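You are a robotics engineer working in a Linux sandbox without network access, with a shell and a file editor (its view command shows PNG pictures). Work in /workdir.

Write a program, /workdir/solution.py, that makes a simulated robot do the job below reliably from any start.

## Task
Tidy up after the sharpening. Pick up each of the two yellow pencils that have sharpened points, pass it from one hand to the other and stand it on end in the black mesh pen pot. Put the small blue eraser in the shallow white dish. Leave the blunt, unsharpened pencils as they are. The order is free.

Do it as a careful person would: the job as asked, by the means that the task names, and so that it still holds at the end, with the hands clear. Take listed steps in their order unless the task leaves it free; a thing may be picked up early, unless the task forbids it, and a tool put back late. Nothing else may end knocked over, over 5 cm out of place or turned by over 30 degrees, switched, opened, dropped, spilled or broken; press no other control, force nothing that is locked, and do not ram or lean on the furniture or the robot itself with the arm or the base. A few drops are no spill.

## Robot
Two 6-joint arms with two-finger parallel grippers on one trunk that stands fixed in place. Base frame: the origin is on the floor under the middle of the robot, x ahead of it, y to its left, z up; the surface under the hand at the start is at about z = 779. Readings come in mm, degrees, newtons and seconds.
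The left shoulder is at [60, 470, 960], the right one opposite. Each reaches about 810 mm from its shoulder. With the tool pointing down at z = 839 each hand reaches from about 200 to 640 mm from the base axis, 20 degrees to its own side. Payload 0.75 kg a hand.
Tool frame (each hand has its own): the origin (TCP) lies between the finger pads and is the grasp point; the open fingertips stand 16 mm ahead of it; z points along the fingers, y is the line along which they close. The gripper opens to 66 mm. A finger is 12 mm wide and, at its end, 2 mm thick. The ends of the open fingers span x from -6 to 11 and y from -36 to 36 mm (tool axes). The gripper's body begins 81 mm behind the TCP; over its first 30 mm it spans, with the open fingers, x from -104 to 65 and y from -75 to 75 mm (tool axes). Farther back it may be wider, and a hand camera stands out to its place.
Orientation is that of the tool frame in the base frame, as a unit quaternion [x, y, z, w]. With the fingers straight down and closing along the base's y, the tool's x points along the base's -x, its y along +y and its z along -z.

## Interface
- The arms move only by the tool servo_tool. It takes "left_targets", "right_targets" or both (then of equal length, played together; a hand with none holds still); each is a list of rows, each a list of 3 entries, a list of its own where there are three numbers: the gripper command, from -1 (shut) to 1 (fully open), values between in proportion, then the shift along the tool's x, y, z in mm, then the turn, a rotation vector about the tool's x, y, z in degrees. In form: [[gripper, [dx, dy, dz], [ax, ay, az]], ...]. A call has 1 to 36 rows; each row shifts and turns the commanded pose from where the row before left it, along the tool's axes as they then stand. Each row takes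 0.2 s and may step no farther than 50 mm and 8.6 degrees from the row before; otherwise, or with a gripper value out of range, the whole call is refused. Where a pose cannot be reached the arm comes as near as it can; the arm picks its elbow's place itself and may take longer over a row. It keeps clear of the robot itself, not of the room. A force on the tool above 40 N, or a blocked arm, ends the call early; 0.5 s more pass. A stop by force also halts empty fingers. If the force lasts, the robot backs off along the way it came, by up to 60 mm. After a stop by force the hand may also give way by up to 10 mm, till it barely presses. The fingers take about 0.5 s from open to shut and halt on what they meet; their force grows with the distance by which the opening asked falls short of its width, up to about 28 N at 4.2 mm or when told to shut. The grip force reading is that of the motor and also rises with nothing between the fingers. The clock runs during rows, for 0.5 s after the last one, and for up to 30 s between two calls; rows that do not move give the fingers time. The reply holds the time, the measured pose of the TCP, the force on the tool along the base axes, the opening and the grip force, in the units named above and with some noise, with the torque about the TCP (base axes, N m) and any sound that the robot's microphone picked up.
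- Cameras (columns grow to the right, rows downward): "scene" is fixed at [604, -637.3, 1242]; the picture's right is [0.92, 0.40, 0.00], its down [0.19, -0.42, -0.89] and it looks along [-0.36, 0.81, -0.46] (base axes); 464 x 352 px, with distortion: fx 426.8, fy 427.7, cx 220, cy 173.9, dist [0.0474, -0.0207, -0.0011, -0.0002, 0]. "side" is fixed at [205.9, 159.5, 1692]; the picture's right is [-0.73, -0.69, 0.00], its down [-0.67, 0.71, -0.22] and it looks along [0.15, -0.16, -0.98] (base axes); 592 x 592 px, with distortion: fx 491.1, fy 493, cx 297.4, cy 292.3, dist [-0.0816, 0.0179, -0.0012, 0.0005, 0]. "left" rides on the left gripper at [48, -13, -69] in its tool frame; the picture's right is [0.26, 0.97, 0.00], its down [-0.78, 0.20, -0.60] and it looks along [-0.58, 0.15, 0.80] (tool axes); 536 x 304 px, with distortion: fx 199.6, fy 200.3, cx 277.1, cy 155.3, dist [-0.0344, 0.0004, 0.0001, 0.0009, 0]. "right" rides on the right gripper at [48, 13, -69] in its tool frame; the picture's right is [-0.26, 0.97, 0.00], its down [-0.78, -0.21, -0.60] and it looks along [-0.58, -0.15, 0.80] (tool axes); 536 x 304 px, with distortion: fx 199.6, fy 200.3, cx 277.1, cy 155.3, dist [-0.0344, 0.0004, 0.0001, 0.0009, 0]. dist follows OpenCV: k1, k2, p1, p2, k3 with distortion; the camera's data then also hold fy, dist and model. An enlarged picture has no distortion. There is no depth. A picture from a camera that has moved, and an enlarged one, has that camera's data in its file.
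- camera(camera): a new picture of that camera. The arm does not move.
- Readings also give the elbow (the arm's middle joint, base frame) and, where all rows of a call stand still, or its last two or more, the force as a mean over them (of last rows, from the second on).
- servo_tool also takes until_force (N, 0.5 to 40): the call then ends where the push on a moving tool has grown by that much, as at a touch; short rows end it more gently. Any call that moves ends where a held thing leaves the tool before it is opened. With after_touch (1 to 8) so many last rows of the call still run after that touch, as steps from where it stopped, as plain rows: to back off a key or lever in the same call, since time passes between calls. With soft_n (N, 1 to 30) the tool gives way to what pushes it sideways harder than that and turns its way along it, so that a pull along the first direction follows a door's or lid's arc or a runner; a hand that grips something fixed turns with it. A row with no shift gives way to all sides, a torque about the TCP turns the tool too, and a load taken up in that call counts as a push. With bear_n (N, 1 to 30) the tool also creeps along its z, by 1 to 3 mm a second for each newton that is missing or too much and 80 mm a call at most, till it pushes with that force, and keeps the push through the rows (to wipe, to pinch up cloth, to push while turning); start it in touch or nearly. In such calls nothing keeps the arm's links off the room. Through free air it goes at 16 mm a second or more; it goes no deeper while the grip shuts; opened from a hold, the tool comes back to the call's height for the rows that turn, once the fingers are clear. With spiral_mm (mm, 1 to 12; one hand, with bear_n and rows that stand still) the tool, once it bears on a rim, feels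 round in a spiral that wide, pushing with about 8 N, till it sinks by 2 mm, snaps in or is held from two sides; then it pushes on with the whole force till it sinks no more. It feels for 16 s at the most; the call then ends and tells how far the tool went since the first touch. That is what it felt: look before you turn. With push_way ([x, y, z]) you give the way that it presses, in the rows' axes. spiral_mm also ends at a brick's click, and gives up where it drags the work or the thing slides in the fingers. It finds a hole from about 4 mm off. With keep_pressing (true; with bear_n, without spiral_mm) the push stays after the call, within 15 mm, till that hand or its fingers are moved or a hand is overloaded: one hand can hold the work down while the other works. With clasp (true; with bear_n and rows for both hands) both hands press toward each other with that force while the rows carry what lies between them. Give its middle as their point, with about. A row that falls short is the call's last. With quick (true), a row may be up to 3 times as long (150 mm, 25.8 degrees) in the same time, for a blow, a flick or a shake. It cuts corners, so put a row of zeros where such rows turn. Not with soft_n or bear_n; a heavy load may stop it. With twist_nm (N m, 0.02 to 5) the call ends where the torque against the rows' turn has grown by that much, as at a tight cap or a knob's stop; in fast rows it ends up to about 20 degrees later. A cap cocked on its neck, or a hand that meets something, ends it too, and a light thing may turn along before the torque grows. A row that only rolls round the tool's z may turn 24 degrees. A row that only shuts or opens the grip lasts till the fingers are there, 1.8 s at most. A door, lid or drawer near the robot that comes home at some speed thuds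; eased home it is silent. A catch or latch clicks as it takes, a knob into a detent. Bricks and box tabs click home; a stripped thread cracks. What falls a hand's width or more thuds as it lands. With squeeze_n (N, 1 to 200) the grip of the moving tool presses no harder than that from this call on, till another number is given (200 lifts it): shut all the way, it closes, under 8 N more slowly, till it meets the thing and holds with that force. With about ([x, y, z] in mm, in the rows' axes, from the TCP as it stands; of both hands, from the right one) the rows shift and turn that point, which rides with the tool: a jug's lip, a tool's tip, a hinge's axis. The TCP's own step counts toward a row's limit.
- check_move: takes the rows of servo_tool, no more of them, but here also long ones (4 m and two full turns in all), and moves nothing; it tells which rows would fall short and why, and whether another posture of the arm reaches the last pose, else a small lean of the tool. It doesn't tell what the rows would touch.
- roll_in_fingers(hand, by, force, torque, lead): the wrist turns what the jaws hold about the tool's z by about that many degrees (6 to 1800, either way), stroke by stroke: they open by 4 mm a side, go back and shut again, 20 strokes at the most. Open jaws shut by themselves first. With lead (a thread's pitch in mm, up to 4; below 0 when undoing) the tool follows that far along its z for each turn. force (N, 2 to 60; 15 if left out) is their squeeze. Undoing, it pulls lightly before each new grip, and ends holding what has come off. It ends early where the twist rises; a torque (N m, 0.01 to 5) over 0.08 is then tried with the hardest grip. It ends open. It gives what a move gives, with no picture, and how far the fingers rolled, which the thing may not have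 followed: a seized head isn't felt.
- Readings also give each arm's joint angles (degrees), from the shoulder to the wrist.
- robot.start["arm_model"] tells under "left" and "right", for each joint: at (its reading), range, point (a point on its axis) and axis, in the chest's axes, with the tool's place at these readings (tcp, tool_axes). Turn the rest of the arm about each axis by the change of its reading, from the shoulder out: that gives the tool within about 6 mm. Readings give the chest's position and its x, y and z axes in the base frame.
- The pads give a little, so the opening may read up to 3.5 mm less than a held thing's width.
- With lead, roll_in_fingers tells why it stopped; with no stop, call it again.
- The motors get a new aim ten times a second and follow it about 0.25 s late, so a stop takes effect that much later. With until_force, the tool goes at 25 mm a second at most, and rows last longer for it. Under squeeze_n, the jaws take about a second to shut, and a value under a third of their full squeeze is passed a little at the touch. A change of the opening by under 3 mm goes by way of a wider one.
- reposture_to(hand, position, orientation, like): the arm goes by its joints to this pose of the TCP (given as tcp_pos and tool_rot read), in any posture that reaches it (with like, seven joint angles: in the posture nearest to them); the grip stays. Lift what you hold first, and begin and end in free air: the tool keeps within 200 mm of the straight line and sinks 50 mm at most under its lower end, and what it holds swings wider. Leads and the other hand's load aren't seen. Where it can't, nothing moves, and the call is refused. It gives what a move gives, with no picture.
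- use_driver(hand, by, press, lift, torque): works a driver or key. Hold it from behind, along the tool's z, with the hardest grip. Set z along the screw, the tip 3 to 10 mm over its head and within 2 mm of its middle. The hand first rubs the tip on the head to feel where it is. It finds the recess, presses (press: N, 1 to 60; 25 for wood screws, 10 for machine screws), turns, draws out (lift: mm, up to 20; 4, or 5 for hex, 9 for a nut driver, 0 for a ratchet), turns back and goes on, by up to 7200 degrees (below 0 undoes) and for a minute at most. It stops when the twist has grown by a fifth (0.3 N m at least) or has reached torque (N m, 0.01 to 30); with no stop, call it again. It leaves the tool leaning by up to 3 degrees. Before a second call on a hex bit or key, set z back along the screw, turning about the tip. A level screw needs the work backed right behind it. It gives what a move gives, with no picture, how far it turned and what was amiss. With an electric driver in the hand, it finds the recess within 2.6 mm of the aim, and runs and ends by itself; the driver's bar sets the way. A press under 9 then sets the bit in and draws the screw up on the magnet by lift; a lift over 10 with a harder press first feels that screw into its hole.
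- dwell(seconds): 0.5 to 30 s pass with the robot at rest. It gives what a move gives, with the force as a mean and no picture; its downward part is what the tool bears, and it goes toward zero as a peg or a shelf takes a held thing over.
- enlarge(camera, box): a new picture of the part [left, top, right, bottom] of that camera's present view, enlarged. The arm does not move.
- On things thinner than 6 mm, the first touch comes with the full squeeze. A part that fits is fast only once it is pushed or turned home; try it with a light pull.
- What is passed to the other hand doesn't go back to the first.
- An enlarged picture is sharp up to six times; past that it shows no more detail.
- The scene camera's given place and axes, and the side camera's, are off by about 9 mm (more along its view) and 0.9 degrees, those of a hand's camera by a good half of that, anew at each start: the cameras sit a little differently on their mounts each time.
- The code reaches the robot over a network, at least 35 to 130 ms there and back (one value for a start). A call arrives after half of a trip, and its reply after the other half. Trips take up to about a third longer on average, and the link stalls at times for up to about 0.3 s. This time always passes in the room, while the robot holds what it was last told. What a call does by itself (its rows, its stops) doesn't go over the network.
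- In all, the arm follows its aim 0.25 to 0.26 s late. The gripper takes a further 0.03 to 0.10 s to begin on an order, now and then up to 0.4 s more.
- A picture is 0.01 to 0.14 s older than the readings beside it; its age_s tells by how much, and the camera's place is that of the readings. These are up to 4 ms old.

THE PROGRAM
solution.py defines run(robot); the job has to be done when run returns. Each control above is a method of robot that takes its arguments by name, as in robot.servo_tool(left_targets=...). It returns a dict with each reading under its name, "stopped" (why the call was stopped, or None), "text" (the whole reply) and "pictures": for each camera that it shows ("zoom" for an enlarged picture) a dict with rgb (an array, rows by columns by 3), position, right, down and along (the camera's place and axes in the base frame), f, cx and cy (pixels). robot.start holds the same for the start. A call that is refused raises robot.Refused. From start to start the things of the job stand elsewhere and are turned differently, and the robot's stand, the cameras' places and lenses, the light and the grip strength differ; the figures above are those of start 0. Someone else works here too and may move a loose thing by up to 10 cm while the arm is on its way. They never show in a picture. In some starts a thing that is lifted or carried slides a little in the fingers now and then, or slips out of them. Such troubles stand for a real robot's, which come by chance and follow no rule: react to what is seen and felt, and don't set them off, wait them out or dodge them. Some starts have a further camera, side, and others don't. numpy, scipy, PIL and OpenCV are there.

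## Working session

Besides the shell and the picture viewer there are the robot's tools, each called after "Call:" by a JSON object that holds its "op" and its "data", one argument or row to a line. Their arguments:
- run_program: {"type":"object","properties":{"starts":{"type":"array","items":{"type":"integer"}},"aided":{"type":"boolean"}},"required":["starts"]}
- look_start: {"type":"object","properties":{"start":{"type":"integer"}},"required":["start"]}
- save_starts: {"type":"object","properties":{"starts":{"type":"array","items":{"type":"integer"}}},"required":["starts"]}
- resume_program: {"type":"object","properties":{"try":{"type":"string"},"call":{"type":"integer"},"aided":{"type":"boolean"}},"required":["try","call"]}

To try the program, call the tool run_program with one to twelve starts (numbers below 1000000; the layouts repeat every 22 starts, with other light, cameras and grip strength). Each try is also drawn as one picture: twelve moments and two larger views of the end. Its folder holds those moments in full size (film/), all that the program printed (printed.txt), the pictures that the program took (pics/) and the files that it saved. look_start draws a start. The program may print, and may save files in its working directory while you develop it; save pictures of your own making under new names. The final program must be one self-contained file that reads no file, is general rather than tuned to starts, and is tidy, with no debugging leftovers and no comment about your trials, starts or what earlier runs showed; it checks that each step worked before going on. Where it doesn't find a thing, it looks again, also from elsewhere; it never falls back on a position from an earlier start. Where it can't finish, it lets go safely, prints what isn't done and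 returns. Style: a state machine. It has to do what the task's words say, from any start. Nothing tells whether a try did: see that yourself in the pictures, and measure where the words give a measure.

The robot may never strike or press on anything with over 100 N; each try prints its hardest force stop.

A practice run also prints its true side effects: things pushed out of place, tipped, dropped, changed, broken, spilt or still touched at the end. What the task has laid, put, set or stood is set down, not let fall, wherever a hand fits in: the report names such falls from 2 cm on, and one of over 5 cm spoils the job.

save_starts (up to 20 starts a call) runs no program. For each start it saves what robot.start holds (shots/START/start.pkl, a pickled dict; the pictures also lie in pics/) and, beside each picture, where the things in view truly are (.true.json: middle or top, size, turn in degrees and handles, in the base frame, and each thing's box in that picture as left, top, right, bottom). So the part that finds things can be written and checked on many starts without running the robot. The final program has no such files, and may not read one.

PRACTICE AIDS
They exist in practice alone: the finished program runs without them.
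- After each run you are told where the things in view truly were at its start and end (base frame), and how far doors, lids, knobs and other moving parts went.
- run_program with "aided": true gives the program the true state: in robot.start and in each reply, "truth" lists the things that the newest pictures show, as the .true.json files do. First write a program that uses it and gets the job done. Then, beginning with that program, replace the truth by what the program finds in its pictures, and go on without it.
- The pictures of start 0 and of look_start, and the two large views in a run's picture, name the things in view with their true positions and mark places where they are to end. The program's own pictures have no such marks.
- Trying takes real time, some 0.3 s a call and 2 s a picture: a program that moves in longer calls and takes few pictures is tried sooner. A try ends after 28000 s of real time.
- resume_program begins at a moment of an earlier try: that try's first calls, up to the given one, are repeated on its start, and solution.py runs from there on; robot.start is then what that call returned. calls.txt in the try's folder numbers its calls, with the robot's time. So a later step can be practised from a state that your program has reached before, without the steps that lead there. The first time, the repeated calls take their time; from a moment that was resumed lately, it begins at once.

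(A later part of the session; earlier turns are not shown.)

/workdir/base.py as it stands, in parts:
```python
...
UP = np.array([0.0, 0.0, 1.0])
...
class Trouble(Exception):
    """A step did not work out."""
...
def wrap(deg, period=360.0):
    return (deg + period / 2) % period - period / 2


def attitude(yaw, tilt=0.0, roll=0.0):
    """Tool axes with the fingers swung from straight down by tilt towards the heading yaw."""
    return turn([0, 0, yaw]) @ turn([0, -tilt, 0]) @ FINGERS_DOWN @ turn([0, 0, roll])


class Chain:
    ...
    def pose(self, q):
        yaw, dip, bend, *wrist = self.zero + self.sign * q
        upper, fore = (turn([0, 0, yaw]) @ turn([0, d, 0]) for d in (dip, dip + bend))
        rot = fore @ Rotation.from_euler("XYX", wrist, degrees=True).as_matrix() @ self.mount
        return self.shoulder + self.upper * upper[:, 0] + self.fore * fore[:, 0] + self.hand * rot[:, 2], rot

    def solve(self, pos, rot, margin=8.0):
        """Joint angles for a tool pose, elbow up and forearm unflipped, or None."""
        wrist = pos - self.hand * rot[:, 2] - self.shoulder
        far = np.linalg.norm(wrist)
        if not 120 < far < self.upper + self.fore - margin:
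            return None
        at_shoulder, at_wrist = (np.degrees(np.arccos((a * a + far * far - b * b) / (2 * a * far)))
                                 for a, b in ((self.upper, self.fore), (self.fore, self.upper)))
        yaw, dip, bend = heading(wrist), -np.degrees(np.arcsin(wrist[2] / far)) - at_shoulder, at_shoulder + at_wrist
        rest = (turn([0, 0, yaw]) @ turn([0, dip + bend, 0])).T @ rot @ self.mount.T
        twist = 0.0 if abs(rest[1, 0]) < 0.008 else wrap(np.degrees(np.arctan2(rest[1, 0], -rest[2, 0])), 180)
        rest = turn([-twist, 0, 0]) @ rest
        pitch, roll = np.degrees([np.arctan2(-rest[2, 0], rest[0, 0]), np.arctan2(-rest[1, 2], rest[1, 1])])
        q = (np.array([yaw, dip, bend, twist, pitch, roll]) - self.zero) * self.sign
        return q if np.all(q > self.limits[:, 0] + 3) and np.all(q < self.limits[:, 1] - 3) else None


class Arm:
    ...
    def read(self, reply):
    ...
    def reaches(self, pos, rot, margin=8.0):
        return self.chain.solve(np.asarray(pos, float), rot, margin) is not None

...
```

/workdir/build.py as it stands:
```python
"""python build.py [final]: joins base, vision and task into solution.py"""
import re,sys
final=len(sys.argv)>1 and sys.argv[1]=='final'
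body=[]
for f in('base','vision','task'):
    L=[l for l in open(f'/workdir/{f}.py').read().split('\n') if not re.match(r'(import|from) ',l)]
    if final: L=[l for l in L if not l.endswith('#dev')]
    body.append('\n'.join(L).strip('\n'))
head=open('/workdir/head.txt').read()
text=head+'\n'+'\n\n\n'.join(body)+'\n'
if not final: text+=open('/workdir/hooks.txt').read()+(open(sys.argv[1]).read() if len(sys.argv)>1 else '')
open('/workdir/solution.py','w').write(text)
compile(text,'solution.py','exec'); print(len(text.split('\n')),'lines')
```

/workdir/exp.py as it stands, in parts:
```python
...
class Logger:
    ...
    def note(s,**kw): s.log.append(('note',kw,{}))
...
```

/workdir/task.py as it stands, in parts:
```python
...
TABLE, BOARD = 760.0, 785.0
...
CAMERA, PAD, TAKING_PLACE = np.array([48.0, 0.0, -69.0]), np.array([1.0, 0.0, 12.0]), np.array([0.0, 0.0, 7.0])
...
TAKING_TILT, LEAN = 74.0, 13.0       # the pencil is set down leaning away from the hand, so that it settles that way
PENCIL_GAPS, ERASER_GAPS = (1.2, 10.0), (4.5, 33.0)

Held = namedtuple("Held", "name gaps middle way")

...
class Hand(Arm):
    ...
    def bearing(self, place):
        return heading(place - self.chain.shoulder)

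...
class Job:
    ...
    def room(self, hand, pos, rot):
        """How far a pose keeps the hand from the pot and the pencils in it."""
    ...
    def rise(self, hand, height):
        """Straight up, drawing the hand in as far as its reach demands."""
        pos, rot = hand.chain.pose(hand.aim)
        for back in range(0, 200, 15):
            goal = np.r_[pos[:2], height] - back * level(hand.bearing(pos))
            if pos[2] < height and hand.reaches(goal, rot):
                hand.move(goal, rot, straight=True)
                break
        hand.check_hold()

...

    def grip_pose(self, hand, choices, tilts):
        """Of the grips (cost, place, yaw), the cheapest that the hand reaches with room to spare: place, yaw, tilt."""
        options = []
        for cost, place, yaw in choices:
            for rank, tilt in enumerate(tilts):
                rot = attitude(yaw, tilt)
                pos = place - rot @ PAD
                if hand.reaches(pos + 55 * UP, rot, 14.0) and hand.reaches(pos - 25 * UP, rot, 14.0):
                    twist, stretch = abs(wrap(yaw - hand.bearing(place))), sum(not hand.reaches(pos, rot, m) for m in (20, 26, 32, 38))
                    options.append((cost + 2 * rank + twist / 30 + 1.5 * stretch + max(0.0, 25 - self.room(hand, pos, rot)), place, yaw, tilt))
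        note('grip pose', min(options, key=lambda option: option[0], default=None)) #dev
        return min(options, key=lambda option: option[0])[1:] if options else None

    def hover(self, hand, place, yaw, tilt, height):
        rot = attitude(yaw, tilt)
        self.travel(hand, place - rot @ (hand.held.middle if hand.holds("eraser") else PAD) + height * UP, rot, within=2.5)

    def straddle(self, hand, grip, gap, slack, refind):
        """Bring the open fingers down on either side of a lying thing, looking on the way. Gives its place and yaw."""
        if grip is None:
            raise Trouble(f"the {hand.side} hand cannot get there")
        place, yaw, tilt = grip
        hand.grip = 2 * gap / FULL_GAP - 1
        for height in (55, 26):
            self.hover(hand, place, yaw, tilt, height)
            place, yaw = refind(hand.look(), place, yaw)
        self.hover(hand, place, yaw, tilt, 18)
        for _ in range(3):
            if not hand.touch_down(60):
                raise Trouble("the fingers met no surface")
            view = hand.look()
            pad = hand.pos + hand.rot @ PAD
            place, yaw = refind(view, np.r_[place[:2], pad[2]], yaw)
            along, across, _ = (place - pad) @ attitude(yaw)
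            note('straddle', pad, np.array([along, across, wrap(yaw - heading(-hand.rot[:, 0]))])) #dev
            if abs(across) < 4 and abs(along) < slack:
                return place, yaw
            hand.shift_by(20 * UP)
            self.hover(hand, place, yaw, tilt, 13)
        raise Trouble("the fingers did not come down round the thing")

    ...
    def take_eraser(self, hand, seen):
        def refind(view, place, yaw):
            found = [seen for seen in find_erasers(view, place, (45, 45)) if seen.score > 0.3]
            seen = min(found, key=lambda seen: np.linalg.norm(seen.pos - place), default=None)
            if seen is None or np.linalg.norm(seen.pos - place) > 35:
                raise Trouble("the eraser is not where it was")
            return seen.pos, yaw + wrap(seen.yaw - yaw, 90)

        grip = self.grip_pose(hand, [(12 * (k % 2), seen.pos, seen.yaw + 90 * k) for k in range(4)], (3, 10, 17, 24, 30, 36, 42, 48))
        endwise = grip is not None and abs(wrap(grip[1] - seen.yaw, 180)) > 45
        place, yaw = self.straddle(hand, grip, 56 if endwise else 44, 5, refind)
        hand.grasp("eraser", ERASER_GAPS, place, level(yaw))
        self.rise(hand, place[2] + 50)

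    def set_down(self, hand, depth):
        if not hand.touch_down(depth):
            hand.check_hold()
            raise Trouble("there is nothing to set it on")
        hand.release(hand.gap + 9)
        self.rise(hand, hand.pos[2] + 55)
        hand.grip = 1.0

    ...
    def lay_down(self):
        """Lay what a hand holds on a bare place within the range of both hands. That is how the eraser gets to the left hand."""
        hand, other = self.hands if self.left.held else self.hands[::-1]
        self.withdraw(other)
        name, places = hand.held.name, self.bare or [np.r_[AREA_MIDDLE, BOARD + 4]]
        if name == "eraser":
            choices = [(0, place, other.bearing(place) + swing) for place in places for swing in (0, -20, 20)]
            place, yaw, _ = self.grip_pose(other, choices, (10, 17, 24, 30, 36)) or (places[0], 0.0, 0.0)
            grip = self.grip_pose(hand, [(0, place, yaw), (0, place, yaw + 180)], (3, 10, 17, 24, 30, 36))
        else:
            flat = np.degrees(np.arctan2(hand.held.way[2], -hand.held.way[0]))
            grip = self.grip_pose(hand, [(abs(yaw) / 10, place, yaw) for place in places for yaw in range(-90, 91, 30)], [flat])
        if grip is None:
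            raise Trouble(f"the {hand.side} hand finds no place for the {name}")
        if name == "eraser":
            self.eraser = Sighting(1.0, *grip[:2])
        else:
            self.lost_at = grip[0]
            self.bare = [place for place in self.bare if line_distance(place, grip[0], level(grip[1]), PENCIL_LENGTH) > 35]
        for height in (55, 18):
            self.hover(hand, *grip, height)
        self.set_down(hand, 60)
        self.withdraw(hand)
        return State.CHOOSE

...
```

```bash
cd /workdir; cat vision.py
```

```text
import copy
import cv2
import numpy as np
from scipy import ndimage
from collections import namedtuple
from base import *

# Sizes of the things, in mm.
PENCIL_LENGTH, PENCIL_BREADTH, PAINT_LENGTH = 190.0, 7.8, 149.0
ERASER_SIZE = np.array([30.0, 17.0, 9.0])
DISH_SIZE, DISH_RIM, DISH_FLOOR = np.array([100.0, 75.0]), 20.0, 4.0
POT_RADIUS, POT_DEPTH, POT_FLOOR = 40.0, 94.0, 4.0


class View:
    """A picture with the camera's place, axes and lens."""

    def __init__(self, picture):
        self.rgb = np.asarray(picture["rgb"], np.float32)
        self.rot = Rotation.from_matrix(np.array([picture[k] for k in ("right", "down", "along")], float).T).as_matrix()
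        self.pos = np.array(picture["position"], float)
        self.focal = np.array([picture["f"], picture.get("fy", picture["f"])], float)
        self.centre = np.array([picture["cx"], picture["cy"]], float)
        self.dist = np.array(picture.get("dist", np.zeros(5)), float)
        self.size = np.array(self.rgb.shape[1::-1])

    def project(self, points):
        local = (np.asarray(points, float) - self.pos) @ self.rot
        flat = np.clip(local[..., :2] / np.maximum(local[..., 2:], 1e-3), -2.0, 2.0)
        x, y = flat[..., 0], flat[..., 1]
        k1, k2, p1, p2, _ = self.dist
        r2 = np.minimum(x * x + y * y, 3.0)
        gain = 1 + k1 * r2 + k2 * r2 * r2
        bent = [x * gain + 2 * p1 * x * y + p2 * (r2 + 2 * x * x), y * gain + p1 * (r2 + 2 * y * y) + 2 * p2 * x * y]
        return np.stack(bent, -1) * self.focal + self.centre

    def sees(self, points, border=0):
        pixel = self.project(points)
        return np.all((pixel >= border) & (pixel <= self.size - 1 - border), -1)

    def colours(self, points):
        return lookup(self.rgb, self.project(points))

    def on_level(self, point, z):
        """Where the line of sight through a point meets the level z."""
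        way = point - self.pos
        return self.pos + way * (z - self.pos[2]) / way[2]


class Plan:
    """A view redrawn from above, on the level of a middle point. What the view does not show is NaN."""

    def __init__(self, view, middle, half, step):
        self.view, self.step, self.z = view, step, middle[2]
        x, y = (np.arange(-h, h + step / 2, step) for h in np.broadcast_to(half, 2))
        self.grid = np.stack(np.meshgrid(x, y, [0.0]), -1)[:, :, 0] + middle
        self.rgb = view.colours(self.grid)

    def at(self, image, xy):
        return lookup(image, (xy - self.grid[0, 0, :2]) / self.step)

    def peaks(self, scores, apart, least):
        """Rows and columns of the local maxima of a map, best first."""
        tops = np.argwhere((scores == ndimage.maximum_filter(scores, int(apart / self.step) * 2 + 1)) & (scores > least))
        return [tuple(top) for top in sorted(tops, key=lambda top: -scores[tuple(top)])]


def lookup(image, pixels):
    """The image's values at any array of pixel positions; NaN outside."""
    flat = pixels.reshape(-1, 2).astype(np.float32)
    padded = np.resize(flat, (len(flat) // 1024 + 1, 1024, 2))
    values = cv2.remap(np.float32(image), padded, None, cv2.INTER_LINEAR, borderValue=(np.nan,) * 3)
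    return values.reshape((-1,) + image.shape[2:])[:len(flat)].reshape(pixels.shape[:-1] + image.shape[2:])


def best_of(score, middle, span, steps, rounds=4):
    """The parameters with the highest score, by ever finer grids round the best so far."""
    middle, span, steps = np.array(middle, float), np.array(span, float), np.broadcast_to(steps, len(span))
    for _ in range(rounds):
        axes = [np.linspace(-s, s, n) if s else [0.0] for s, n in zip(span, steps)]
        trials = middle + np.stack(np.meshgrid(*axes), -1).reshape(-1, len(span))
        scores = np.concatenate([score(part) for part in np.array_split(trials, len(trials) // 4000 + 1)])
        middle, span, steps = trials[scores.argmax()], span * 2 / (steps - 1), np.full(len(span), 5)
    return middle, float(scores.max())


def lightness(rgb):
    return np.log(rgb.mean(-1) + 20.0).astype(np.float32)


def yellowness(rgb):
    red, green, blue = np.moveaxis(rgb, -1, 0)
    return (np.minimum(red, 1.3 * green) - blue) / np.maximum(np.maximum(red, green), 45.0)


def blueness(rgb):
    red, green, blue = np.moveaxis(rgb, -1, 0)
    return np.minimum(blue - red, 2.5 * (green - red)) / np.maximum(np.maximum(blue, green), 40.0) * (blue > 0.9 * green)


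def redness(rgb):
    return np.log((rgb[..., 0] + 15.0) / (rgb[..., 1] + 15.0))


def creaminess(rgb):
    return np.log(rgb + 15.0) @ np.float32([-1, 2, -1])


Sighting = namedtuple("Sighting", "score pos yaw")


def rounded_outline(size, radius, count=36):
    """Points round a rectangle with rounded corners, and their outward normals, as complex numbers."""
    ways = np.exp(2j * np.pi * (np.arange(count * 20) + 0.5) / (count * 20))
    core = np.asarray(size) / 2 - radius
    points = np.sign(ways.real) * core[0] + 1j * np.sign(ways.imag) * core[1] + radius * ways
    run = np.r_[0, np.cumsum(np.abs(np.diff(np.r_[points, points[0]])))]
    stations = np.arange(count) * run[-1] / count
    return np.interp(stations, run[:-1], points), np.exp(1j * np.angle(np.interp(stations, run[:-1], ways)))


POT_OUTLINE = rounded_outline([2 * POT_RADIUS - 2] * 2, POT_RADIUS - 1)
DISH_OUTLINE = rounded_outline(DISH_SIZE, 11.0, 28)


def outline_score(plan, outline, rate):
    """A scoring function for rows of (x, y, scale, yaw); rate judges the samples at offsets across the outline."""
    points, normals = outline

    def score(rows):
        spin = np.exp(1j * np.radians(rows[:, 3:4]))
        line = rows[:, 0:1] + 1j * rows[:, 1:2] + rows[:, 2:3] * spin * points

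        def across(image, offset):
            spots = line + offset * spin * normals
            return plan.at(image, np.stack([spots.real, spots.imag], -1))
        return np.nan_to_num(rate(across)).mean(-1)
    return score


def scan_outline(plan, score, yaws, least):
    """Places all over a plan where an outline scores well."""
    places = plan.grid[::3, ::3, :2]
    maps = np.array([score(np.c_[places.reshape(-1, 2), np.tile([1.0, yaw], (places.size // 2, 1))]) for yaw in yaws])
    maps = maps.reshape((-1,) + places.shape[:2])
    return [Sighting(maps.max(0)[top], plan.grid[::3, ::3][top], yaws[maps.argmax(0)[top]])
            for top in plan.peaks(maps.max(0), 14, least)[:4]]


def fit_outline(plan, score, guess, slack, swing):
    """Refine a place; the outline's apparent size tells its distance."""
    (x, y, scale, yaw), value = best_of(score, [*guess.pos[:2], 1, guess.yaw], [slack, slack, 0.14, swing], [9, 9, 11, 5])
    return Sighting(value, plan.view.pos + (np.array([x, y, plan.z]) - plan.view.pos) / scale, yaw)


def find_pots(view, middle, half):
    """The pot's floor is a dark disc with a dark wire ring above it. The places are those of the floor's middle."""
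    plan = Plan(view, middle, np.add(half, 55), 2.0)
    light = lightness(plan.rgb)
    score = outline_score(plan, POT_OUTLINE, lambda at: np.clip(2 * (at(light, 8) - np.fmax(at(light, -8), at(light, -22))), -1, 1))
    return [seen._replace(score=seen.score * min(1.0, 0.3 + 2.5 * fit_rim(view, seen.pos).score))
            for seen in scan_outline(plan, score, [0.0], 0.3)]


def fit_rim(view, floor):
    above = floor + POT_DEPTH * UP
    plan = Plan(view, above, 100, 1.0)
    light = lightness(plan.rgb)
    score = outline_score(plan, POT_OUTLINE, lambda at: np.clip(np.minimum(at(light, 5), at(light, -5)) - at(light, 0), -0.2, 0.6))
    (x, y, _, _), _ = best_of(score, [*above[:2], 1, 0], [30, 30, 0.12, 0], [25, 25, 7, 3], 1)
    return fit_outline(plan, score, Sighting(0, [x, y], 0), 4, 0)


def fit_floor(view, floor):
    plan = Plan(view, floor, 70, 1.0)
    light = lightness(plan.rgb)
    score = outline_score(plan, POT_OUTLINE, lambda at: np.clip(at(light, 3) - at(light, -3), -0.8, 0.8))
    return fit_outline(plan, score, Sighting(0, floor, 0), 10, 0)


def coloured_blocks(plan):
    """How strongly each place belongs to a small block that is redder or greener than what is round it."""
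    red = np.nan_to_num(redness(plan.rgb)) * (np.nan_to_num(plan.rgb).max(-1) > 60)
    ground = ndimage.median_filter(red[::3, ::3], int(25 / plan.step) * 2 + 1)
    odd = np.abs(red - cv2.resize(ground, red.shape[::-1]))
    return ndimage.grey_opening(odd, int(round(9 / plan.step)))


def find_dishes(view, middle, half):
    """The dish is pale, its wall a little darker than the table, and it holds coloured blocks. The places are on the rim's level."""
    plan = Plan(view, middle, np.add(half, 70), 2.0)
    light, blocks = lightness(plan.rgb), cv2.blur(np.clip(coloured_blocks(plan) * 8 - 1, 0, 1), (7, 7))
    dim = np.clip(np.nanpercentile(light, 90) - 1.0 - light, 0, 1)
    score = outline_score(plan, DISH_OUTLINE, lambda at: np.clip(3 * (at(light, 9) - at(light, -4)), -0.6, 0.6)
                          + 2 * at(blocks, -24) - at(blocks, 9) - 1.5 * at(dim, -12) - 1.5 * at(dim, -28))
    return scan_outline(plan, score, np.arange(0.0, 180.0, 15.0), 0.3)


def rim_rating(light, cream):
    """The dish's rim is lighter than the wall inside it and whiter than the table outside."""
    return lambda at: 1.5 * np.clip(at(light, -0.5) - at(light, -4), -0.25, 0.25) + 9 * np.clip(at(cream, 2.5) - at(cream, -1.2), -0.07, 0.07)


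def fit_dish(view, guess):
    plan = Plan(view, guess.pos, 95, 0.75)
    score = outline_score(plan, DISH_OUTLINE, rim_rating(lightness(plan.rgb), cv2.GaussianBlur(creaminess(plan.rgb), (3, 3), 0)))
    (x, y, _, yaw), _ = best_of(score, [*guess.pos[:2], 1, guess.yaw], [15, 15, 0.1, 20], [15, 15, 7, 9], 1)
    return fit_outline(plan, score, Sighting(0, [x, y], yaw), 4, 5)


def tints(view):
    """Above 0 where the picture is redder than its pale ground, below 0 where it is greener."""
    red = redness(view.rgb)
    odd = red - np.median(red[view.rgb.min(-1) > 0.5 * np.nanpercentile(view.rgb, 95)])
    return np.sign(odd) * np.clip(np.abs(odd) / 0.1 - 0.9, 0, 1) * (view.rgb.max(-1) > 50)


def refind_dish(view, guess, slack, model_view, model):
    """The dish in a view that shows a part of it, by its rim and by the blocks that an earlier, clear view showed in it."""
    def sampler(seen_in, rows):
        def sample(image, local, depth):
            spots = rows[:, 0:1] + 1j * rows[:, 1:2] + np.exp(1j * np.radians(rows[:, 3:4])) * local
            return lookup(image, seen_in.project(np.stack(np.broadcast_arrays(spots.real, spots.imag, rows[:, 2:3] - depth), -1)))
        return sample

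    floor, depth = (np.arange(-42, 43, 3.5)[:, None] + 1j * np.arange(-29.75, 30, 3.5)).ravel(), DISH_RIM - DISH_FLOOR - 7
    wanted = np.nan_to_num(sampler(model_view, np.r_[model.pos, model.yaw][None])(tints(model_view), floor, depth))
    rate, tint = rim_rating(lightness(view.rgb), cv2.GaussianBlur(creaminess(view.rgb), (3, 3), 0)), tints(view)
    points, normals = DISH_OUTLINE

    def score(rows):
        sample = sampler(view, rows)
        rim, shown = rate(lambda image, offset: sample(image, points + offset * normals, 0)), sample(tint, floor, depth)
        blocks = np.nansum(shown * wanted - 0.5 * (shown - wanted) ** 2, -1) / max(np.sum(wanted ** 2), 30)
        return 1.5 * np.nan_to_num(rim).mean(-1) + blocks - 0.03 * ((rows[:, 2] - guess.pos[2]) / 4) ** 2

    rough, _ = best_of(score, [*guess.pos, guess.yaw], [slack, slack, 0, 7], [int(slack) + 1, int(slack) + 1, 3, 5], 1)
    row, value = best_of(score, rough, [4, 4, 6, 4], [9, 9, 7, 5], 3)
    return Sighting(value, row[:3], row[3])


def free_places(view, dish):
    """For the eraser along and across the dish: its room, its place in the dish's axes and its turn."""
    plan = Plan(view, dish.pos - (DISH_RIM - DISH_FLOOR - ERASER_SIZE[2] + 2) * UP, 75, 1.0)
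    local = (plan.grid - dish.pos) @ turn([0, 0, dish.yaw])
    inside = np.all(np.abs(local[..., :2]) < DISH_SIZE / 2 - 5, -1)
    red = redness(plan.rgb)
    free = inside & (np.abs(red - np.nanmedian(red[inside])) < 0.17)
    free = ndimage.binary_opening(free, iterations=2)
    room = ndimage.distance_transform_edt(free) - ndimage.distance_transform_edt(~free)
    places = []
    for swing in (0.0, 90.0):
        score = outline_score(plan, rounded_outline(ERASER_SIZE[:2] + [0, 6], 4.0), lambda at: -np.exp(-at(room, 0) / 3) - np.exp(-at(room, -8) / 3))
        (x, y, _, _), value = best_of(score, [*dish.pos[:2], 1, dish.yaw + swing], [36, 36, 0, 0], 25, 2)
        places.append((-3 * np.log(-value), (np.array([x, y, dish.pos[2]]) - dish.pos) @ turn([0, 0, dish.yaw]), swing))
    return places


def find_erasers(view, middle, half):
    """Blue patches of about the eraser's size."""
    step = float(np.clip(np.linalg.norm(middle - view.pos) / 300, 0.5, 1.5))
    plan = Plan(view, middle, np.add(half, 25), step)
    blue = cv2.GaussianBlur(np.nan_to_num(blueness(plan.rgb)), (0, 0), 1.0 / step)
    found = []
    for top in plan.peaks(cv2.GaussianBlur(blue, (0, 0), 5 / step), 25, 0.06)[:8]:
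        patches, _ = ndimage.label(blue > 0.4 * blue[top])
        inside = patches == patches[top]
        area = inside.sum() * step ** 2 / ERASER_SIZE[:2].prod()
        if patches[top] and 0.3 < area < 3.0:
            (x, y), sides, yaw = cv2.minAreaRect(plan.grid[inside][:, :2].astype(np.float32))
            if max(sides) < 2.2 * ERASER_SIZE[0]:
                found.append(Sighting(float(blue[top]) / 0.4, np.array([x, y, plan.z]), yaw + 90 * (sides[1] > sides[0])))
    return found


def eraser_ends(view, middle, way, across):
    """How far from a point, along a direction, the blue of an eraser in the fingers begins and ends."""
    s = np.arange(-40.0, 40.0, 0.5)
    blue = np.nan_to_num(blueness(view.colours(middle + s[:, None, None] * way + np.arange(-4.0, 5.0)[:, None] * across))).mean(-1)
    return s[blue > 0.4 * blue.max()][[0, -1]] if blue.max() > 0.1 else None


def find_pencils(view, middle, half):
    """Thin yellow lines of a pencil's length."""
    plan = Plan(view, middle, np.add(half, 100), 2.0)
    yellow = np.nan_to_num(yellowness(plan.rgb))
    ridge = np.clip(yellow - ndimage.grey_opening(yellow, 9) - 0.05, 0, 0.25) / 0.25 * (yellow > 0.45)
    x, y = np.meshgrid(*[np.arange(-40, 41) * plan.step] * 2)
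    yaws, maps = np.arange(0.0, 180.0, 3.0), []
    for yaw in yaws:
        along, across = (np.abs(x * way[0] + y * way[1]) for way in (level(yaw), level(yaw + 90)))
        line, flanks = (along < PAINT_LENGTH / 2) & (across < 3.5), (along < PAINT_LENGTH / 2) & (np.abs(across - 16) < 6)
        maps.append(cv2.filter2D(ridge, -1, np.float32(line / line.sum() - flanks / flanks.sum())))
    scores, found = np.max(maps, 0), []
    for top in plan.peaks(scores, 12, 0.25):
        seen = Sighting(float(scores[top]), plan.grid[top], yaws[np.argmax([one[top] for one in maps])])
        if all(line_distance(seen.pos, other.pos, level(other.yaw), 120) > 15 for other in found):
            found.append(seen)
    return found


def line_distance(points, middle, way, half):
    return np.linalg.norm(points - middle - np.clip((points - middle) @ way, -half, half)[..., None] * way, axis=-1)


Trace = namedtuple("Trace", "strength ends beyond")


def trace_pencil(view, middle, way, slack, swing):
    """Find the paint of a pencil near a line, on the plane through that line which faces the camera."""
    across = unit(np.cross(way, middle - view.pos))
    s, t = np.arange(-170.0, 170.0), np.arange(-slack - 60, slack + 60.0, 0.75)
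    rgb = view.colours(middle + s[:, None, None] * way + t[:, None] * across)
    yellow, red = (ndimage.uniform_filter(np.nan_to_num(f(rgb)), (3, 5)) for f in (yellowness, redness))
    ridge, red = (f - np.maximum(np.roll(f, 11, 1), np.roll(f, -11, 1)) for f in (yellow, red))
    weight = np.clip((PAINT_LENGTH / 2 + 50 - np.abs(s)) / 50, 0, 1)

    def along(image, rows):
        columns = (rows[:, :1] + rows[:, 1:] * s - t[0]) / 0.75
        return np.nan_to_num(lookup(image, np.stack([columns, np.broadcast_to(s - s[0], columns.shape)], -1)))

    line, _ = best_of(lambda rows: along(np.clip(ridge, 0, None) * yellow, rows) @ weight, [0, 0],
                      [slack, np.tan(np.radians(swing))], [int(slack) + 3, int(1.5 * swing) + 3])
    yellow, ridge, red = (along(f, line[None])[0] for f in (yellow, ridge, red))
    paint = np.percentile(yellow[ridge > 0.5 * ridge.max()], 60) if ridge.max() > 0.1 else 2.0
    runs, count = ndimage.label(ndimage.binary_closing((yellow > paint - 0.19) & (ridge > 0.05), np.ones(9)))
    if count == 0 or paint < 0.5:
        return None
    first, last = np.flatnonzero(runs == 1 + np.argmax(np.bincount(runs, weight)[1:]))[[0, -1]]
    ends = np.array([middle + s[k] * way + (line[0] + line[1] * s[k]) * across for k in (first, last)])
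    beyond = [np.sort(np.r_[part, np.zeros(6)])[-6] for part in (red[max(first - 24, 0):max(first - 5, 0)], red[last + 6:last + 25])]
    return Trace(float(np.median(ridge[first:last + 1])), ends, beyond)


def range_pencil(view, top, way):
    """Where the top of a pencil's paint truly is, from the width that the paint, which may be overexposed, shows just under it."""
    across = unit(np.cross(way, top - view.pos))
    t = np.arange(-14.0, 14.0, 0.05)
    profile = np.nanmedian(view.colours(top - np.arange(4.0, 24.0)[:, None, None] * way + t[:, None] * across), 0)
    slope = np.nan_to_num(np.linalg.norm(ndimage.gaussian_filter1d(np.sqrt(profile), 3, 0, order=1), axis=1))
    runs, count = ndimage.label(ndimage.binary_closing((yellowness(profile) > 0.55) | (profile[:, 0] > 180), np.ones(30)))
    if count == 0:
        return None
    painted = t[runs == 1 + np.argmax(np.bincount(runs, np.exp(-np.abs(t) / 3))[1:])]
    slope *= (t > painted[0] - 2.5) & (t < painted[-1] + 2.5)
    edges = t[(slope == ndimage.maximum_filter1d(slope, 15)) & (slope > 0.22 * slope.max())]
    if len(edges) < 2 or not 3.5 < edges[-1] - edges[0] < 18:
        return None
    return view.pos + (top + (edges[0] + edges[-1]) / 2 * across - view.pos) * PENCIL_BREADTH / (edges[-1] - edges[0])


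def cross_sights(sights):
    """Where the ends of a line truly are. Each of the two sights is an eye and two points in line with the ends."""
    planes = [(eye, np.cross(a - eye, b - eye)) for eye, a, b in sights]
    return np.array([[eye + (end - eye) * ((other - eye) @ normal) / ((end - eye) @ normal) for end in ends]
                     for (eye, *ends), (other, normal) in zip(sights, planes[::-1])])


def anchored(view, floor, rim):
    """The same view, in a frame in which the pot stands upright with the middle of its floor at the origin."""
    normal, ahead = np.cross(floor - view.pos, rim - view.pos), level(heading(rim - view.pos))
    roll = turn(ahead * np.degrees(np.arctan(normal[2] / (normal @ np.cross(ahead, UP)))))
    view = copy.copy(view)
    view.pos, view.rot = POT_DEPTH * UP + roll @ (view.pos - rim), roll @ view.rot
    return view


def find_standing_pencils(views):
    """Yellow lines that rise from the pot's floor over its rim, in anchored views: the foot and direction of each.
    A line of double breadth is two pencils side by side."""
    scales = [view.focal[0] / np.linalg.norm(view.pos - 120 * UP) for view in views]
    paints, found = [], []
    for view, scale in zip(views, scales):
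        yellow = cv2.GaussianBlur(np.nan_to_num(yellowness(view.rgb)), (0, 0), 0.7 * scale)
        ground = ndimage.grey_opening(yellow, int(28 * scale))
        paints.append(np.float32((yellow > 0.42) & (yellow > ground + 0.2)))

    def lines(rows, lengths):
        feet = np.c_[rows[:, :2], np.zeros(len(rows))]
        ways = np.c_[rows[:, 2:], np.full(len(rows), POT_DEPTH)] - feet
        return feet[:, None] + lengths[:, None] * (ways / np.linalg.norm(ways, axis=1, keepdims=True))[:, None]

    def score(rows):
        points = lines(rows, np.linspace(50, 165, 20))
        inside = np.maximum(np.hypot(*rows[:, :2].T), np.hypot(*rows[:, 2:].T)) < POT_RADIUS + 5
        return inside * np.prod([np.nan_to_num(lookup(image, view.project(points))).mean(-1) for view, image in zip(views, blurred)], 0)

    for _ in range(2):
        blurred = [cv2.GaussianBlur(paint, (0, 0), 2.5 * scale) for paint, scale in zip(paints, scales)]
        row, value = best_of(score, np.zeros(4), np.full(4, POT_RADIUS + 2), 17, 3)
        foot, top = lines(row[None], np.array([0.0, PENCIL_LENGTH]))[0]
        way, breadths = unit(top - foot), []
        for view, paint, scale in zip(views, paints, scales):
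            across = np.arange(-20.0, 20.0, 0.25)[:, None] * unit(np.cross(way, top - view.pos))
            strip = view.colours(foot + np.arange(70.0, 165.0)[:, None, None] * way + across)
            profile = np.percentile(np.nan_to_num(yellowness(strip)), 35, 0)
            ground, peak = np.percentile(profile, [20, 100])
            breadths.append(np.sum(ndimage.binary_closing(profile > ground + max(0.35 * (peak - ground), 0.12), np.ones(14))) / 4)
            cv2.line(paint, *np.round(view.project([foot, top])).astype(int).tolist(), 0.0, int(24 * scale))
        note('standing', value, foot, top, np.array(breadths)) #dev
        if value < 0.22 or min(breadths) < 3:
            break
        found += [(foot, way)] * (1 + (max(breadths) > 1.35 * PENCIL_BREADTH))
    return found


def finger_corners(gap, back):
    """The outline of both fingers' ends in the tool's axes, from back mm behind the tips."""
    share = back / 18
    corners = np.array([[6.0 + 3.5 * share, 9.5 * share, -back], [6.0, 0, 0], [-3.9, 0, 0], [-3.9 - 6.6 * share, 1.8 * share, -back]])
    corners += [0, gap / 2, TIP]
    return np.array([corners * [1, -1, 1], corners])


def hide(view, bodies):
    """Blank out what convex bodies cover, each given by its corners."""
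    mask = np.zeros(view.rgb.shape[:2], np.uint8)
    for corners in bodies:
        cv2.fillConvexPoly(mask, cv2.convexHull(np.int32(np.round(view.project(corners)))), 1)
    view.rgb[ndimage.binary_dilation(mask, iterations=3)] = np.nan


def fit_fingertips(view, brightest):
    """How far a hand camera sits from its stated place, in its own axes, from the open fingers' outline."""
    edges = np.array([[np.linspace(a, b, 10)[1:-1] for a, b in zip(side[:-1], side[1:])] for side in finger_corners(FULL_GAP, 18.0)])
    pixels = view.project(edges)
    normals = (pixels[:, :, -1] - pixels[:, :, 0])[..., ::-1] * [1, -1]
    normals *= np.sign(np.sum(normals[:, 1] * (pixels[::-1, 1, 0] - pixels[:, 1, 0]), -1))[:, None, None]
    out = 1.5 * (normals / np.linalg.norm(normals, axis=-1, keepdims=True))[:, :, None]
    grey = cv2.GaussianBlur(np.minimum(brightest, 150), (0, 0), 0.8)

    def contrast(shifts):
        pixels = view.project(edges - (shifts @ view.rot.T)[:, None, None, None])
        return np.nan_to_num(lookup(grey, pixels + out) - lookup(grey, pixels - out)).mean(-1)
    shift, _ = best_of(lambda shifts: contrast(shifts).mean((1, 2)), [0, 0, 0], [13, 13, 24], [21, 21, 21])
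    return shift, contrast(shift[None]).min()
```

```bash
cd /workdir; cat x_rep.txt | head -3; python build.py x_rep.txt; tail -12 solution.py
```

```text
def run(robot):
    r = _Proxy(robot); h = Hand(r, 'left'); h.grip = 2 * 36 / 66 - 1
    def show(t):
1483 lines
    r = _Proxy(robot); h = Hand(r, 'left'); h.grip = 2 * 36 / 66 - 1
    def show(t):
        _print(t, 'pos', h.pos, 'p-cmd', h.pos - h.chain.pose(h.aim + h.lead)[0], 'lag', h.aim + h.lead - h.q, 't', h.last['time'], [k for k in h.last if 'reach' in k])
    h.aim = h.q + [0, -1.1, 0.3, 0, 0.4, 0]; show('begin')
    for dz in (80, -60, 60):
        h.shift_by(dz * UP, straight=True); show(f'moved {dz}')
    h.aim = h.joints_for(h.pos + 20 * UP, h.rot); h.catch_up(); show('catch up'); _print(h.last['text'][:300])
    for dz in (30, -30, 30, -30):
        h.shift_by(dz * UP); show(f'moved {dz}')
    h.aim = h.joints_for(h.home, h.facing(h.home, 25)); h.catch_up(); show('catch up')
    for dz in (30, -30):
        h.shift_by(dz * UP); show(f'moved {dz}')
```

Call:
{"op": "run_program", "data": {
  "starts": [0],
  "aided": true
}}

```text
start 0: the program ran to its end; ended at 19 s after 11 calls; force stops 0; side effects: none; picture: runs/014_start0/film.png
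truly, at the start (base frame, mm): sharpened pencil middle [460.0, -30.0, 789.0], turned 180.0 degrees; pen pot top [468.0, 184.0, 764.0], turned 6.0 degrees; sharpened pencil middle [459.0, -105.0, 789.0], turned -174.0 degrees; small block eraser middle [487.0, -200.0, 789.0], turned -22.0 degrees; eraser dish middle [266.0, 133.0, 770.0], turned 114.0 degrees; small block eraser middle [287.0, 121.0, 768.0], turned 126.0 degrees; small block eraser middle [271.0, 157.0, 768.0], turned 117.0 degrees; small block eraser middle [261.0, 109.0, 768.0], turned 108.0 degrees; pen pot middle [468.0, 184.0, 809.0], turned 6.0 degrees; electric pencil sharpener middle [323.0, 341.0, 840.0], turned -96.0 degrees; small barrel plug middle [314.0, 287.0, 781.0], turned -6.0 degrees; shavings bin middle [310.0, 353.0, 859.0], turned -96.0 degrees; steel ruler middle [303.0, -121.0, 780.0], turned -90.0 degrees; extension cord middle [384.0, 331.0, 710.0]; sticky note middle [500.0, -152.0, 785.0], turned -84.0 degrees; sharpener lead middle [398.0, 422.0, 771.0]
truly, at the end (base frame, mm): sharpened pencil middle [460.0, -30.0, 789.0], turned 180.0 degrees; pen pot top [468.0, 184.0, 764.0], turned 6.0 degrees; sharpened pencil middle [459.0, -105.0, 789.0], turned -174.0 degrees; small block eraser middle [487.0, -200.0, 789.0], turned -22.0 degrees; eraser dish middle [266.0, 133.0, 770.0], turned 114.0 degrees; shavings bin middle [310.0, 353.0, 859.0], turned -96.0 degrees; electric pencil sharpener middle [323.0, 341.0, 840.0], turned -96.0 degrees; small barrel plug middle [314.0, 287.0, 781.0], turned -6.0 degrees; steel ruler middle [303.0, -121.0, 780.0], turned -90.0 degrees; small block eraser middle [271.0, 157.0, 768.0], turned 117.0 degrees; small block eraser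 middle [287.0, 121.0, 768.0], turned 126.0 degrees; small block eraser middle [261.0, 109.0, 768.0], turned 108.0 degrees; pen pot middle [468.0, 184.0, 809.0], turned 6.0 degrees; sharpener lead middle [398.0, 422.0, 771.0]; sticky note middle [500.0, -152.0, 785.0], turned -84.0 degrees; extension cord middle [384.0, 331.0, 710.0]
begin pos [327.5 135.2 995.3] p-cmd [ 2.16 -2.6  -6.65] lag [ 0.  -1.1  0.3  0.   0.4  0. ] t 0.0 []
moved 80 pos [ 327.4  135.  1074.8] p-cmd [ 0.9  -1.36 -5.79] lag [-0.1  -0.27 -0.72  0.    0.88  0.01] t 2.2 []
moved -60 pos [ 327.5  135.2 1012.5] p-cmd [ 2.46 -2.98 -7.41] lag [-0.03 -1.15  0.23  0.    0.53  0.08] t 4.1 []
moved 60 pos [ 326.5  136.1 1074.7] p-cmd [ 0.54 -0.93 -6.35] lag [-0.17 -0.09 -1.09  0.    1.11 -0.06] t 6.1 []
catch up pos [ 326.1  135.4 1088.3] p-cmd [-0.1   0.72 -5.44] lag [ 0.04 -0.2  -0.78  0.    0.24  0.04] t 6.9 []
time: 6.9
left_tcp_pos: [326.1, 135.4, 1088.3]
left_tool_rot: [0.001, 1.0, 0.014, -0.011]
left_wrist_force: [-14.2, 17.3, -12.5]
left_ft_torque: [-0.19, -0.34, 0.02]
left_finger_gap: 35.9
left_finger_force: 0.0
left_joint angles: [51.5, 16.0, 0.0, 63.3, 0.0, 102.8, 51.4]
left_elbow: [146.0, 360.1, 1
moved 30 pos [ 326.5  134.8 1118.8] p-cmd [-0.32  0.89 -5.24] lag [ 0.02 -0.04 -1.01  0.    0.24  0.02] t 8.7 []
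moved -30 pos [ 327.3  133.8 1084.2] p-cmd [  3.07  -3.36 -16.84] lag [ 0.07 -2.19 -0.11  0.   -0.07  0.07] t 10.4 []
moved 30 pos [ 326.3  134.9 1121.4] p-cmd [-0.51  0.98 -5.9 ] lag [-0.    0.18 -1.47  0.    0.6  -0.  ] t 12.2 []
moved -30 pos [ 326.9  134.2 1090.8] p-cmd [  3.52  -4.04 -16.5 ] lag [ 0.06 -2.46  0.36  0.   -0.42  0.06] t 13.9 []
catch up pos [ 268.8  240.3 1052.6] p-cmd [ 0.94 -2.04 -7.13] lag [ 0.03 -1.5   0.23  0.   -0.38 -0.01] t 15.8 []
moved 30 pos [ 269.5  240.9 1088.1] p-cmd [  0.98  -0.72 -12.35] lag [ 0.01 -1.56 -0.49  0.   -0.35  0.24] t 17.6 []
moved -30 pos [ 268.5  242.  1051.5] p-cmd [ 0.6  -0.3  -6.86] lag [ 0.01 -0.93 -0.27  0.    0.02  0.24] t 19.3 []
```

```bash
cd /workdir; cp task.py old/task_c5.py; cp base.py old/base_c5.py; cp vision.py old/vision_c5.py
python - <<'E'
import re
t=open('task.py').read()
old=t[t.index('    def grip_pose(self'):t.index('    def hover(self')]
new='''    def grip_options(self, hand, place, yaw, tilts):
        """Cost and tilt of each way in which the hand reaches a grip. A stretched or twisted arm and a near pot cost more."""
        for rank, tilt in enumerate(tilts):
            rot = attitude(yaw, tilt)
            pos = place - rot @ PAD
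            if hand.reaches(pos + 55 * UP, rot, 14.0) and hand.reaches(pos - 25 * UP, rot, 14.0):
                twist, stretch = abs(wrap(yaw - hand.bearing(place))), max(0.0, 40 - hand.chain.spare(pos + 25 * UP, rot))
                yield 2 * rank + twist / 30 + stretch / 3 + max(0.0, 25 - self.room(hand, pos, rot)), tilt

    def grip_pose(self, hand, choices, tilts):
        """Of the grips (cost, place, yaw), the cheapest that the hand reaches: place, yaw, tilt."""
        options = [(cost + more, place, yaw, tilt) for cost, place, yaw in choices for more, tilt in self.grip_options(hand, place, yaw, tilts)]
        note('grip pose', min(options, key=lambda option: option[0], default=None)) #dev
        return min(options, key=lambda option: option[0])[1:] if options else None

'''
t=t.replace(old,new)
t=t.replace("if pos[2] < height and hand.reaches(goal, rot):","if pos[2] < height and hand.reaches(goal, rot, 22.0):")
old=t[t.index("        name, places = hand.held.name, self.bare or"):t.index("        if grip is None:\n            raise Trouble(f\"the {hand.side} hand finds no place")]
new='''        name, places = hand.held.name, [(0, place) for place in self.bare] + [(40, place) for place in self.spare_places()]
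        if name == "eraser":
            choices = [(cost + min(self.grip_options(other, place, yaw, ERASER_TILTS), default=[60])[0], place, yaw)
                       for cost, place in places for yaw in range(-60, 61, 20)]
            grip = self.grip_pose(hand, sorted(choices, key=lambda choice: choice[0])[:30], ERASER_TILTS)
        else:
            flat = np.degrees(np.arctan2(hand.held.way[2], -hand.held.way[0]))
            grip = self.grip_pose(hand, [(cost + abs(yaw) / 10, place, yaw) for cost, place in places for yaw in range(-90, 91, 30)], [flat])
'''
t=t.replace(old,new)
t=t.replace("for k in range(4)], (3, 10, 17, 24, 30, 36, 42, 48))","for k in range(4)], ERASER_TILTS)")
t=t.replace("PENCIL_GAPS, ERASER_GAPS = (1.2, 10.0), (4.5, 33.0)\n","PENCIL_GAPS, ERASER_GAPS = (1.2, 10.0), (4.5, 33.0)\nERASER_TILTS = (3, 10, 17, 24, 30, 36, 42, 48)\n")
t=t.replace('''    def set_down(self, hand, depth):''','''    def spare_places(self):
        """Places between the hands, clear of the pot and the dish, for when no place is known to be bare."""
        taken = [thing for thing in (self.pot, self.dish and self.dish.pos) if thing is not None]
        places = (np.array([x, y, BOARD + 4]) for x in (330, 400, 470) for y in (-60, 0, 60))
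        return [place for place in places if all(np.linalg.norm(place - thing) > 110 for thing in taken)]

    def set_down(self, hand, depth):''')
open('task.py','w').write(t)
b=open('base.py').read()
b=b.replace('''    def solve(self, pos, rot, margin=8.0):''','''    def spare(self, pos, rot):
        """How much farther the wrist could get from the shoulder than it is in a pose."""
        return self.upper + self.fore - np.linalg.norm(pos - self.hand * rot[:, 2] - self.shoulder)

    def solve(self, pos, rot, margin=8.0):''')
open('base.py','w').write(b)
E
python build.py; cat t18.py | head -30; cat runs/012_start2/notes.txt | grep -n -E "grip pose|EVENT|==|PRINT|eraser ends" | tail -40
```

```text
1483 lines
import pickle,json,glob,numpy as np
import solution as S; from solution import *
S.note=lambda *a:None
class R: pass
for s in range(22):
    r=R(); r.start=pickle.load(open(f'shots/{s}/start.pkl','rb'))
    th=[t for f in glob.glob(f'shots/{s}/pics/*.true.json') for t in json.load(open(f))['things']]
    g=lambda n:[t for t in th if t['name']==n and 'centre' in t]
    dish,pot,sh=g('eraser dish')[0],g('pen pot')[0],g('electric pencil sharpener')[0]
    D=turn([0,0,dish['yaw']]); dc=np.array(dish['centre'])
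    er={tuple(t['centre']) for t in g('small block eraser') if np.linalg.norm(np.array(t['centre'])-dc)<60}
    loc=np.array([(np.array(e)-dc)@D for e in er])[:,:2]
    corner=max([np.array([a*21,b*14.]) for a in(-1,1) for b in(-1,1)],key=lambda c:np.linalg.norm(loc-c,axis=1).min())
    place=dc+D@np.r_[corner,-2]
    J=Job(r); J.pot=np.r_[pot['centre'][:2],764.]; b=level(J.left.bearing(J.pot))
    J.standing=[(-36*b,unit(b*0.6+UP*0.8))]
    out=[]
    for flip in (0,180):
        yaw=dish['yaw']+flip
        for tilt in (-5,2,9,15,21,27):
            rot=attitude(yaw,tilt); pos=place-rot@PAD
            P=(pos+BODY@rot.T-sh['centre'])@turn([0,0,sh['yaw']]); d=np.linalg.norm(np.maximum(np.abs(P)-np.array(sh['size'])/2,0),axis=1).min()
            out.append(f"{min(d,99):2.0f}/{min(99,J.room(J.left,pos,rot)):3.0f}" if J.left.reaches(pos,rot) else '  --  ')
        out.append(f'|{wrap(yaw-J.left.bearing(place)):4.0f}|')
    g_=J.grip_pose(J.left,[(0,place,dish['yaw']+f) for f in(0,180)],(9,15,21,27))
    print(f'{s:2}',' '.join(out),int(g_[1]!=dish['yaw']),g_[2],corner, sh['size'] if s==0 else '')
1:[c0 v-1 0s] == SURVEY
8:[c9 v5 16s] == CHOOSE
9:[c9 v5 16s] == PICK_PENCIL
15:[c13 v8 23s] grip pose (3.494808863411235, ([478.52, -41.7 , 788.9 ]), 0.8239127140043095, 15)
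22:[c30 v11 44s] == PASS_PENCIL
26:[c45 v17 68s] == STAND_PENCIL
36:[c68 v20 108s] == CHECK_POT
41:[c75 v24 118s] == CHOOSE
42:[c75 v24 118s] == PICK_PENCIL
45:[c77 v25 122s] grip pose (1.0689312433918625, ([ 474.16, -122.94,  788.9 ]), 7.901777048723126, 8)
52:[c93 v28 143s] == PASS_PENCIL
56:[c109 v34 168s] == STAND_PENCIL
66:[c130 v37 205s] == CHECK_POT
71:[c137 v41 215s] == CHOOSE
72:[c137 v41 215s] == PICK_ERASER
75:[c141 v44 220s] grip pose (2.4407735029410635, ([ 528.67, -218.51,  789.5 ]), 315.0, 3)
79:[c159 v47 244s] == LAY_DOWN
80:[c159 v47 244s] grip pose (4.0, ([452.9 , -28.07, 791.98]), -51.73917598937729, 24)
81:[c159 v47 244s] grip pose (11.163088772689642, ([452.9 , -28.07, 791.98]), 128.2608240106227, 17)
83:[c179 v47 277s] EVENT stopped in row 4 (right hand): the force on the tool passed its limit at 40 N (the readings are from after the stop); the commanded pose is now the measured one None
84:[c179 v47 277s] PRINT LAY_DOWN: the right arm was stopped: stopped in row 4 (right hand): the force on the tool passed its limit at 40 N (the readings are from after the stop); the commanded pose is now the measured one
85:[c179 v47 277s] == RECOVER
86:[c181 v47 279s] EVENT stopped in row 4 (right hand): the force on the tool passed its limit at 40 N (the readings are from after the stop); the commanded pose is now the measured one None
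87:[c181 v47 279s] PRINT RECOVER: the right arm was stopped: stopped in row 4 (right hand): the force on the tool passed its limit at 40 N (the readings are from after the stop); the commanded pose is now the measured one
88:[c181 v47 279s] == RECOVER
89:[c183 v47 285s] == CHOOSE
90:[c183 v47 285s] == PICK_ERASER
92:[c185 v48 288s] grip pose (6.261303534923801, ([460.15, -27.51, 791.98]), 300.9638252258301, 24)
98:[c216 v52 326s] == PLACE_ERASER
99:[c216 v52 326s] grip pose ((-20.966696483187647), ([366.78, 193.57, 769.5 ]), (9.375), 15)
100:[c218 v52 330s] eraser ends [-16.  19.] [ 2.39 -0.   12.12]
102:[c221 v53 342s] eraser ends [-17.5  18. ] [ 1.02 -0.   12.74]
104:[c223 v54 352s] eraser ends [-17.5  17.5] [ 0.79 -0.   12.84]
106:[c225 v55 358s] eraser ends [-17.5  17.5] [ 0.79 -0.   12.84]
108:[c227 v56 362s] eraser ends [-17.5  18. ] [ 0.79 -0.   12.84]
111:[c239 v57 378s] == CHECK_DISH
115:[c241 v58 382s] == CHOOSE
116:[c241 v58 382s] == FINISH
```

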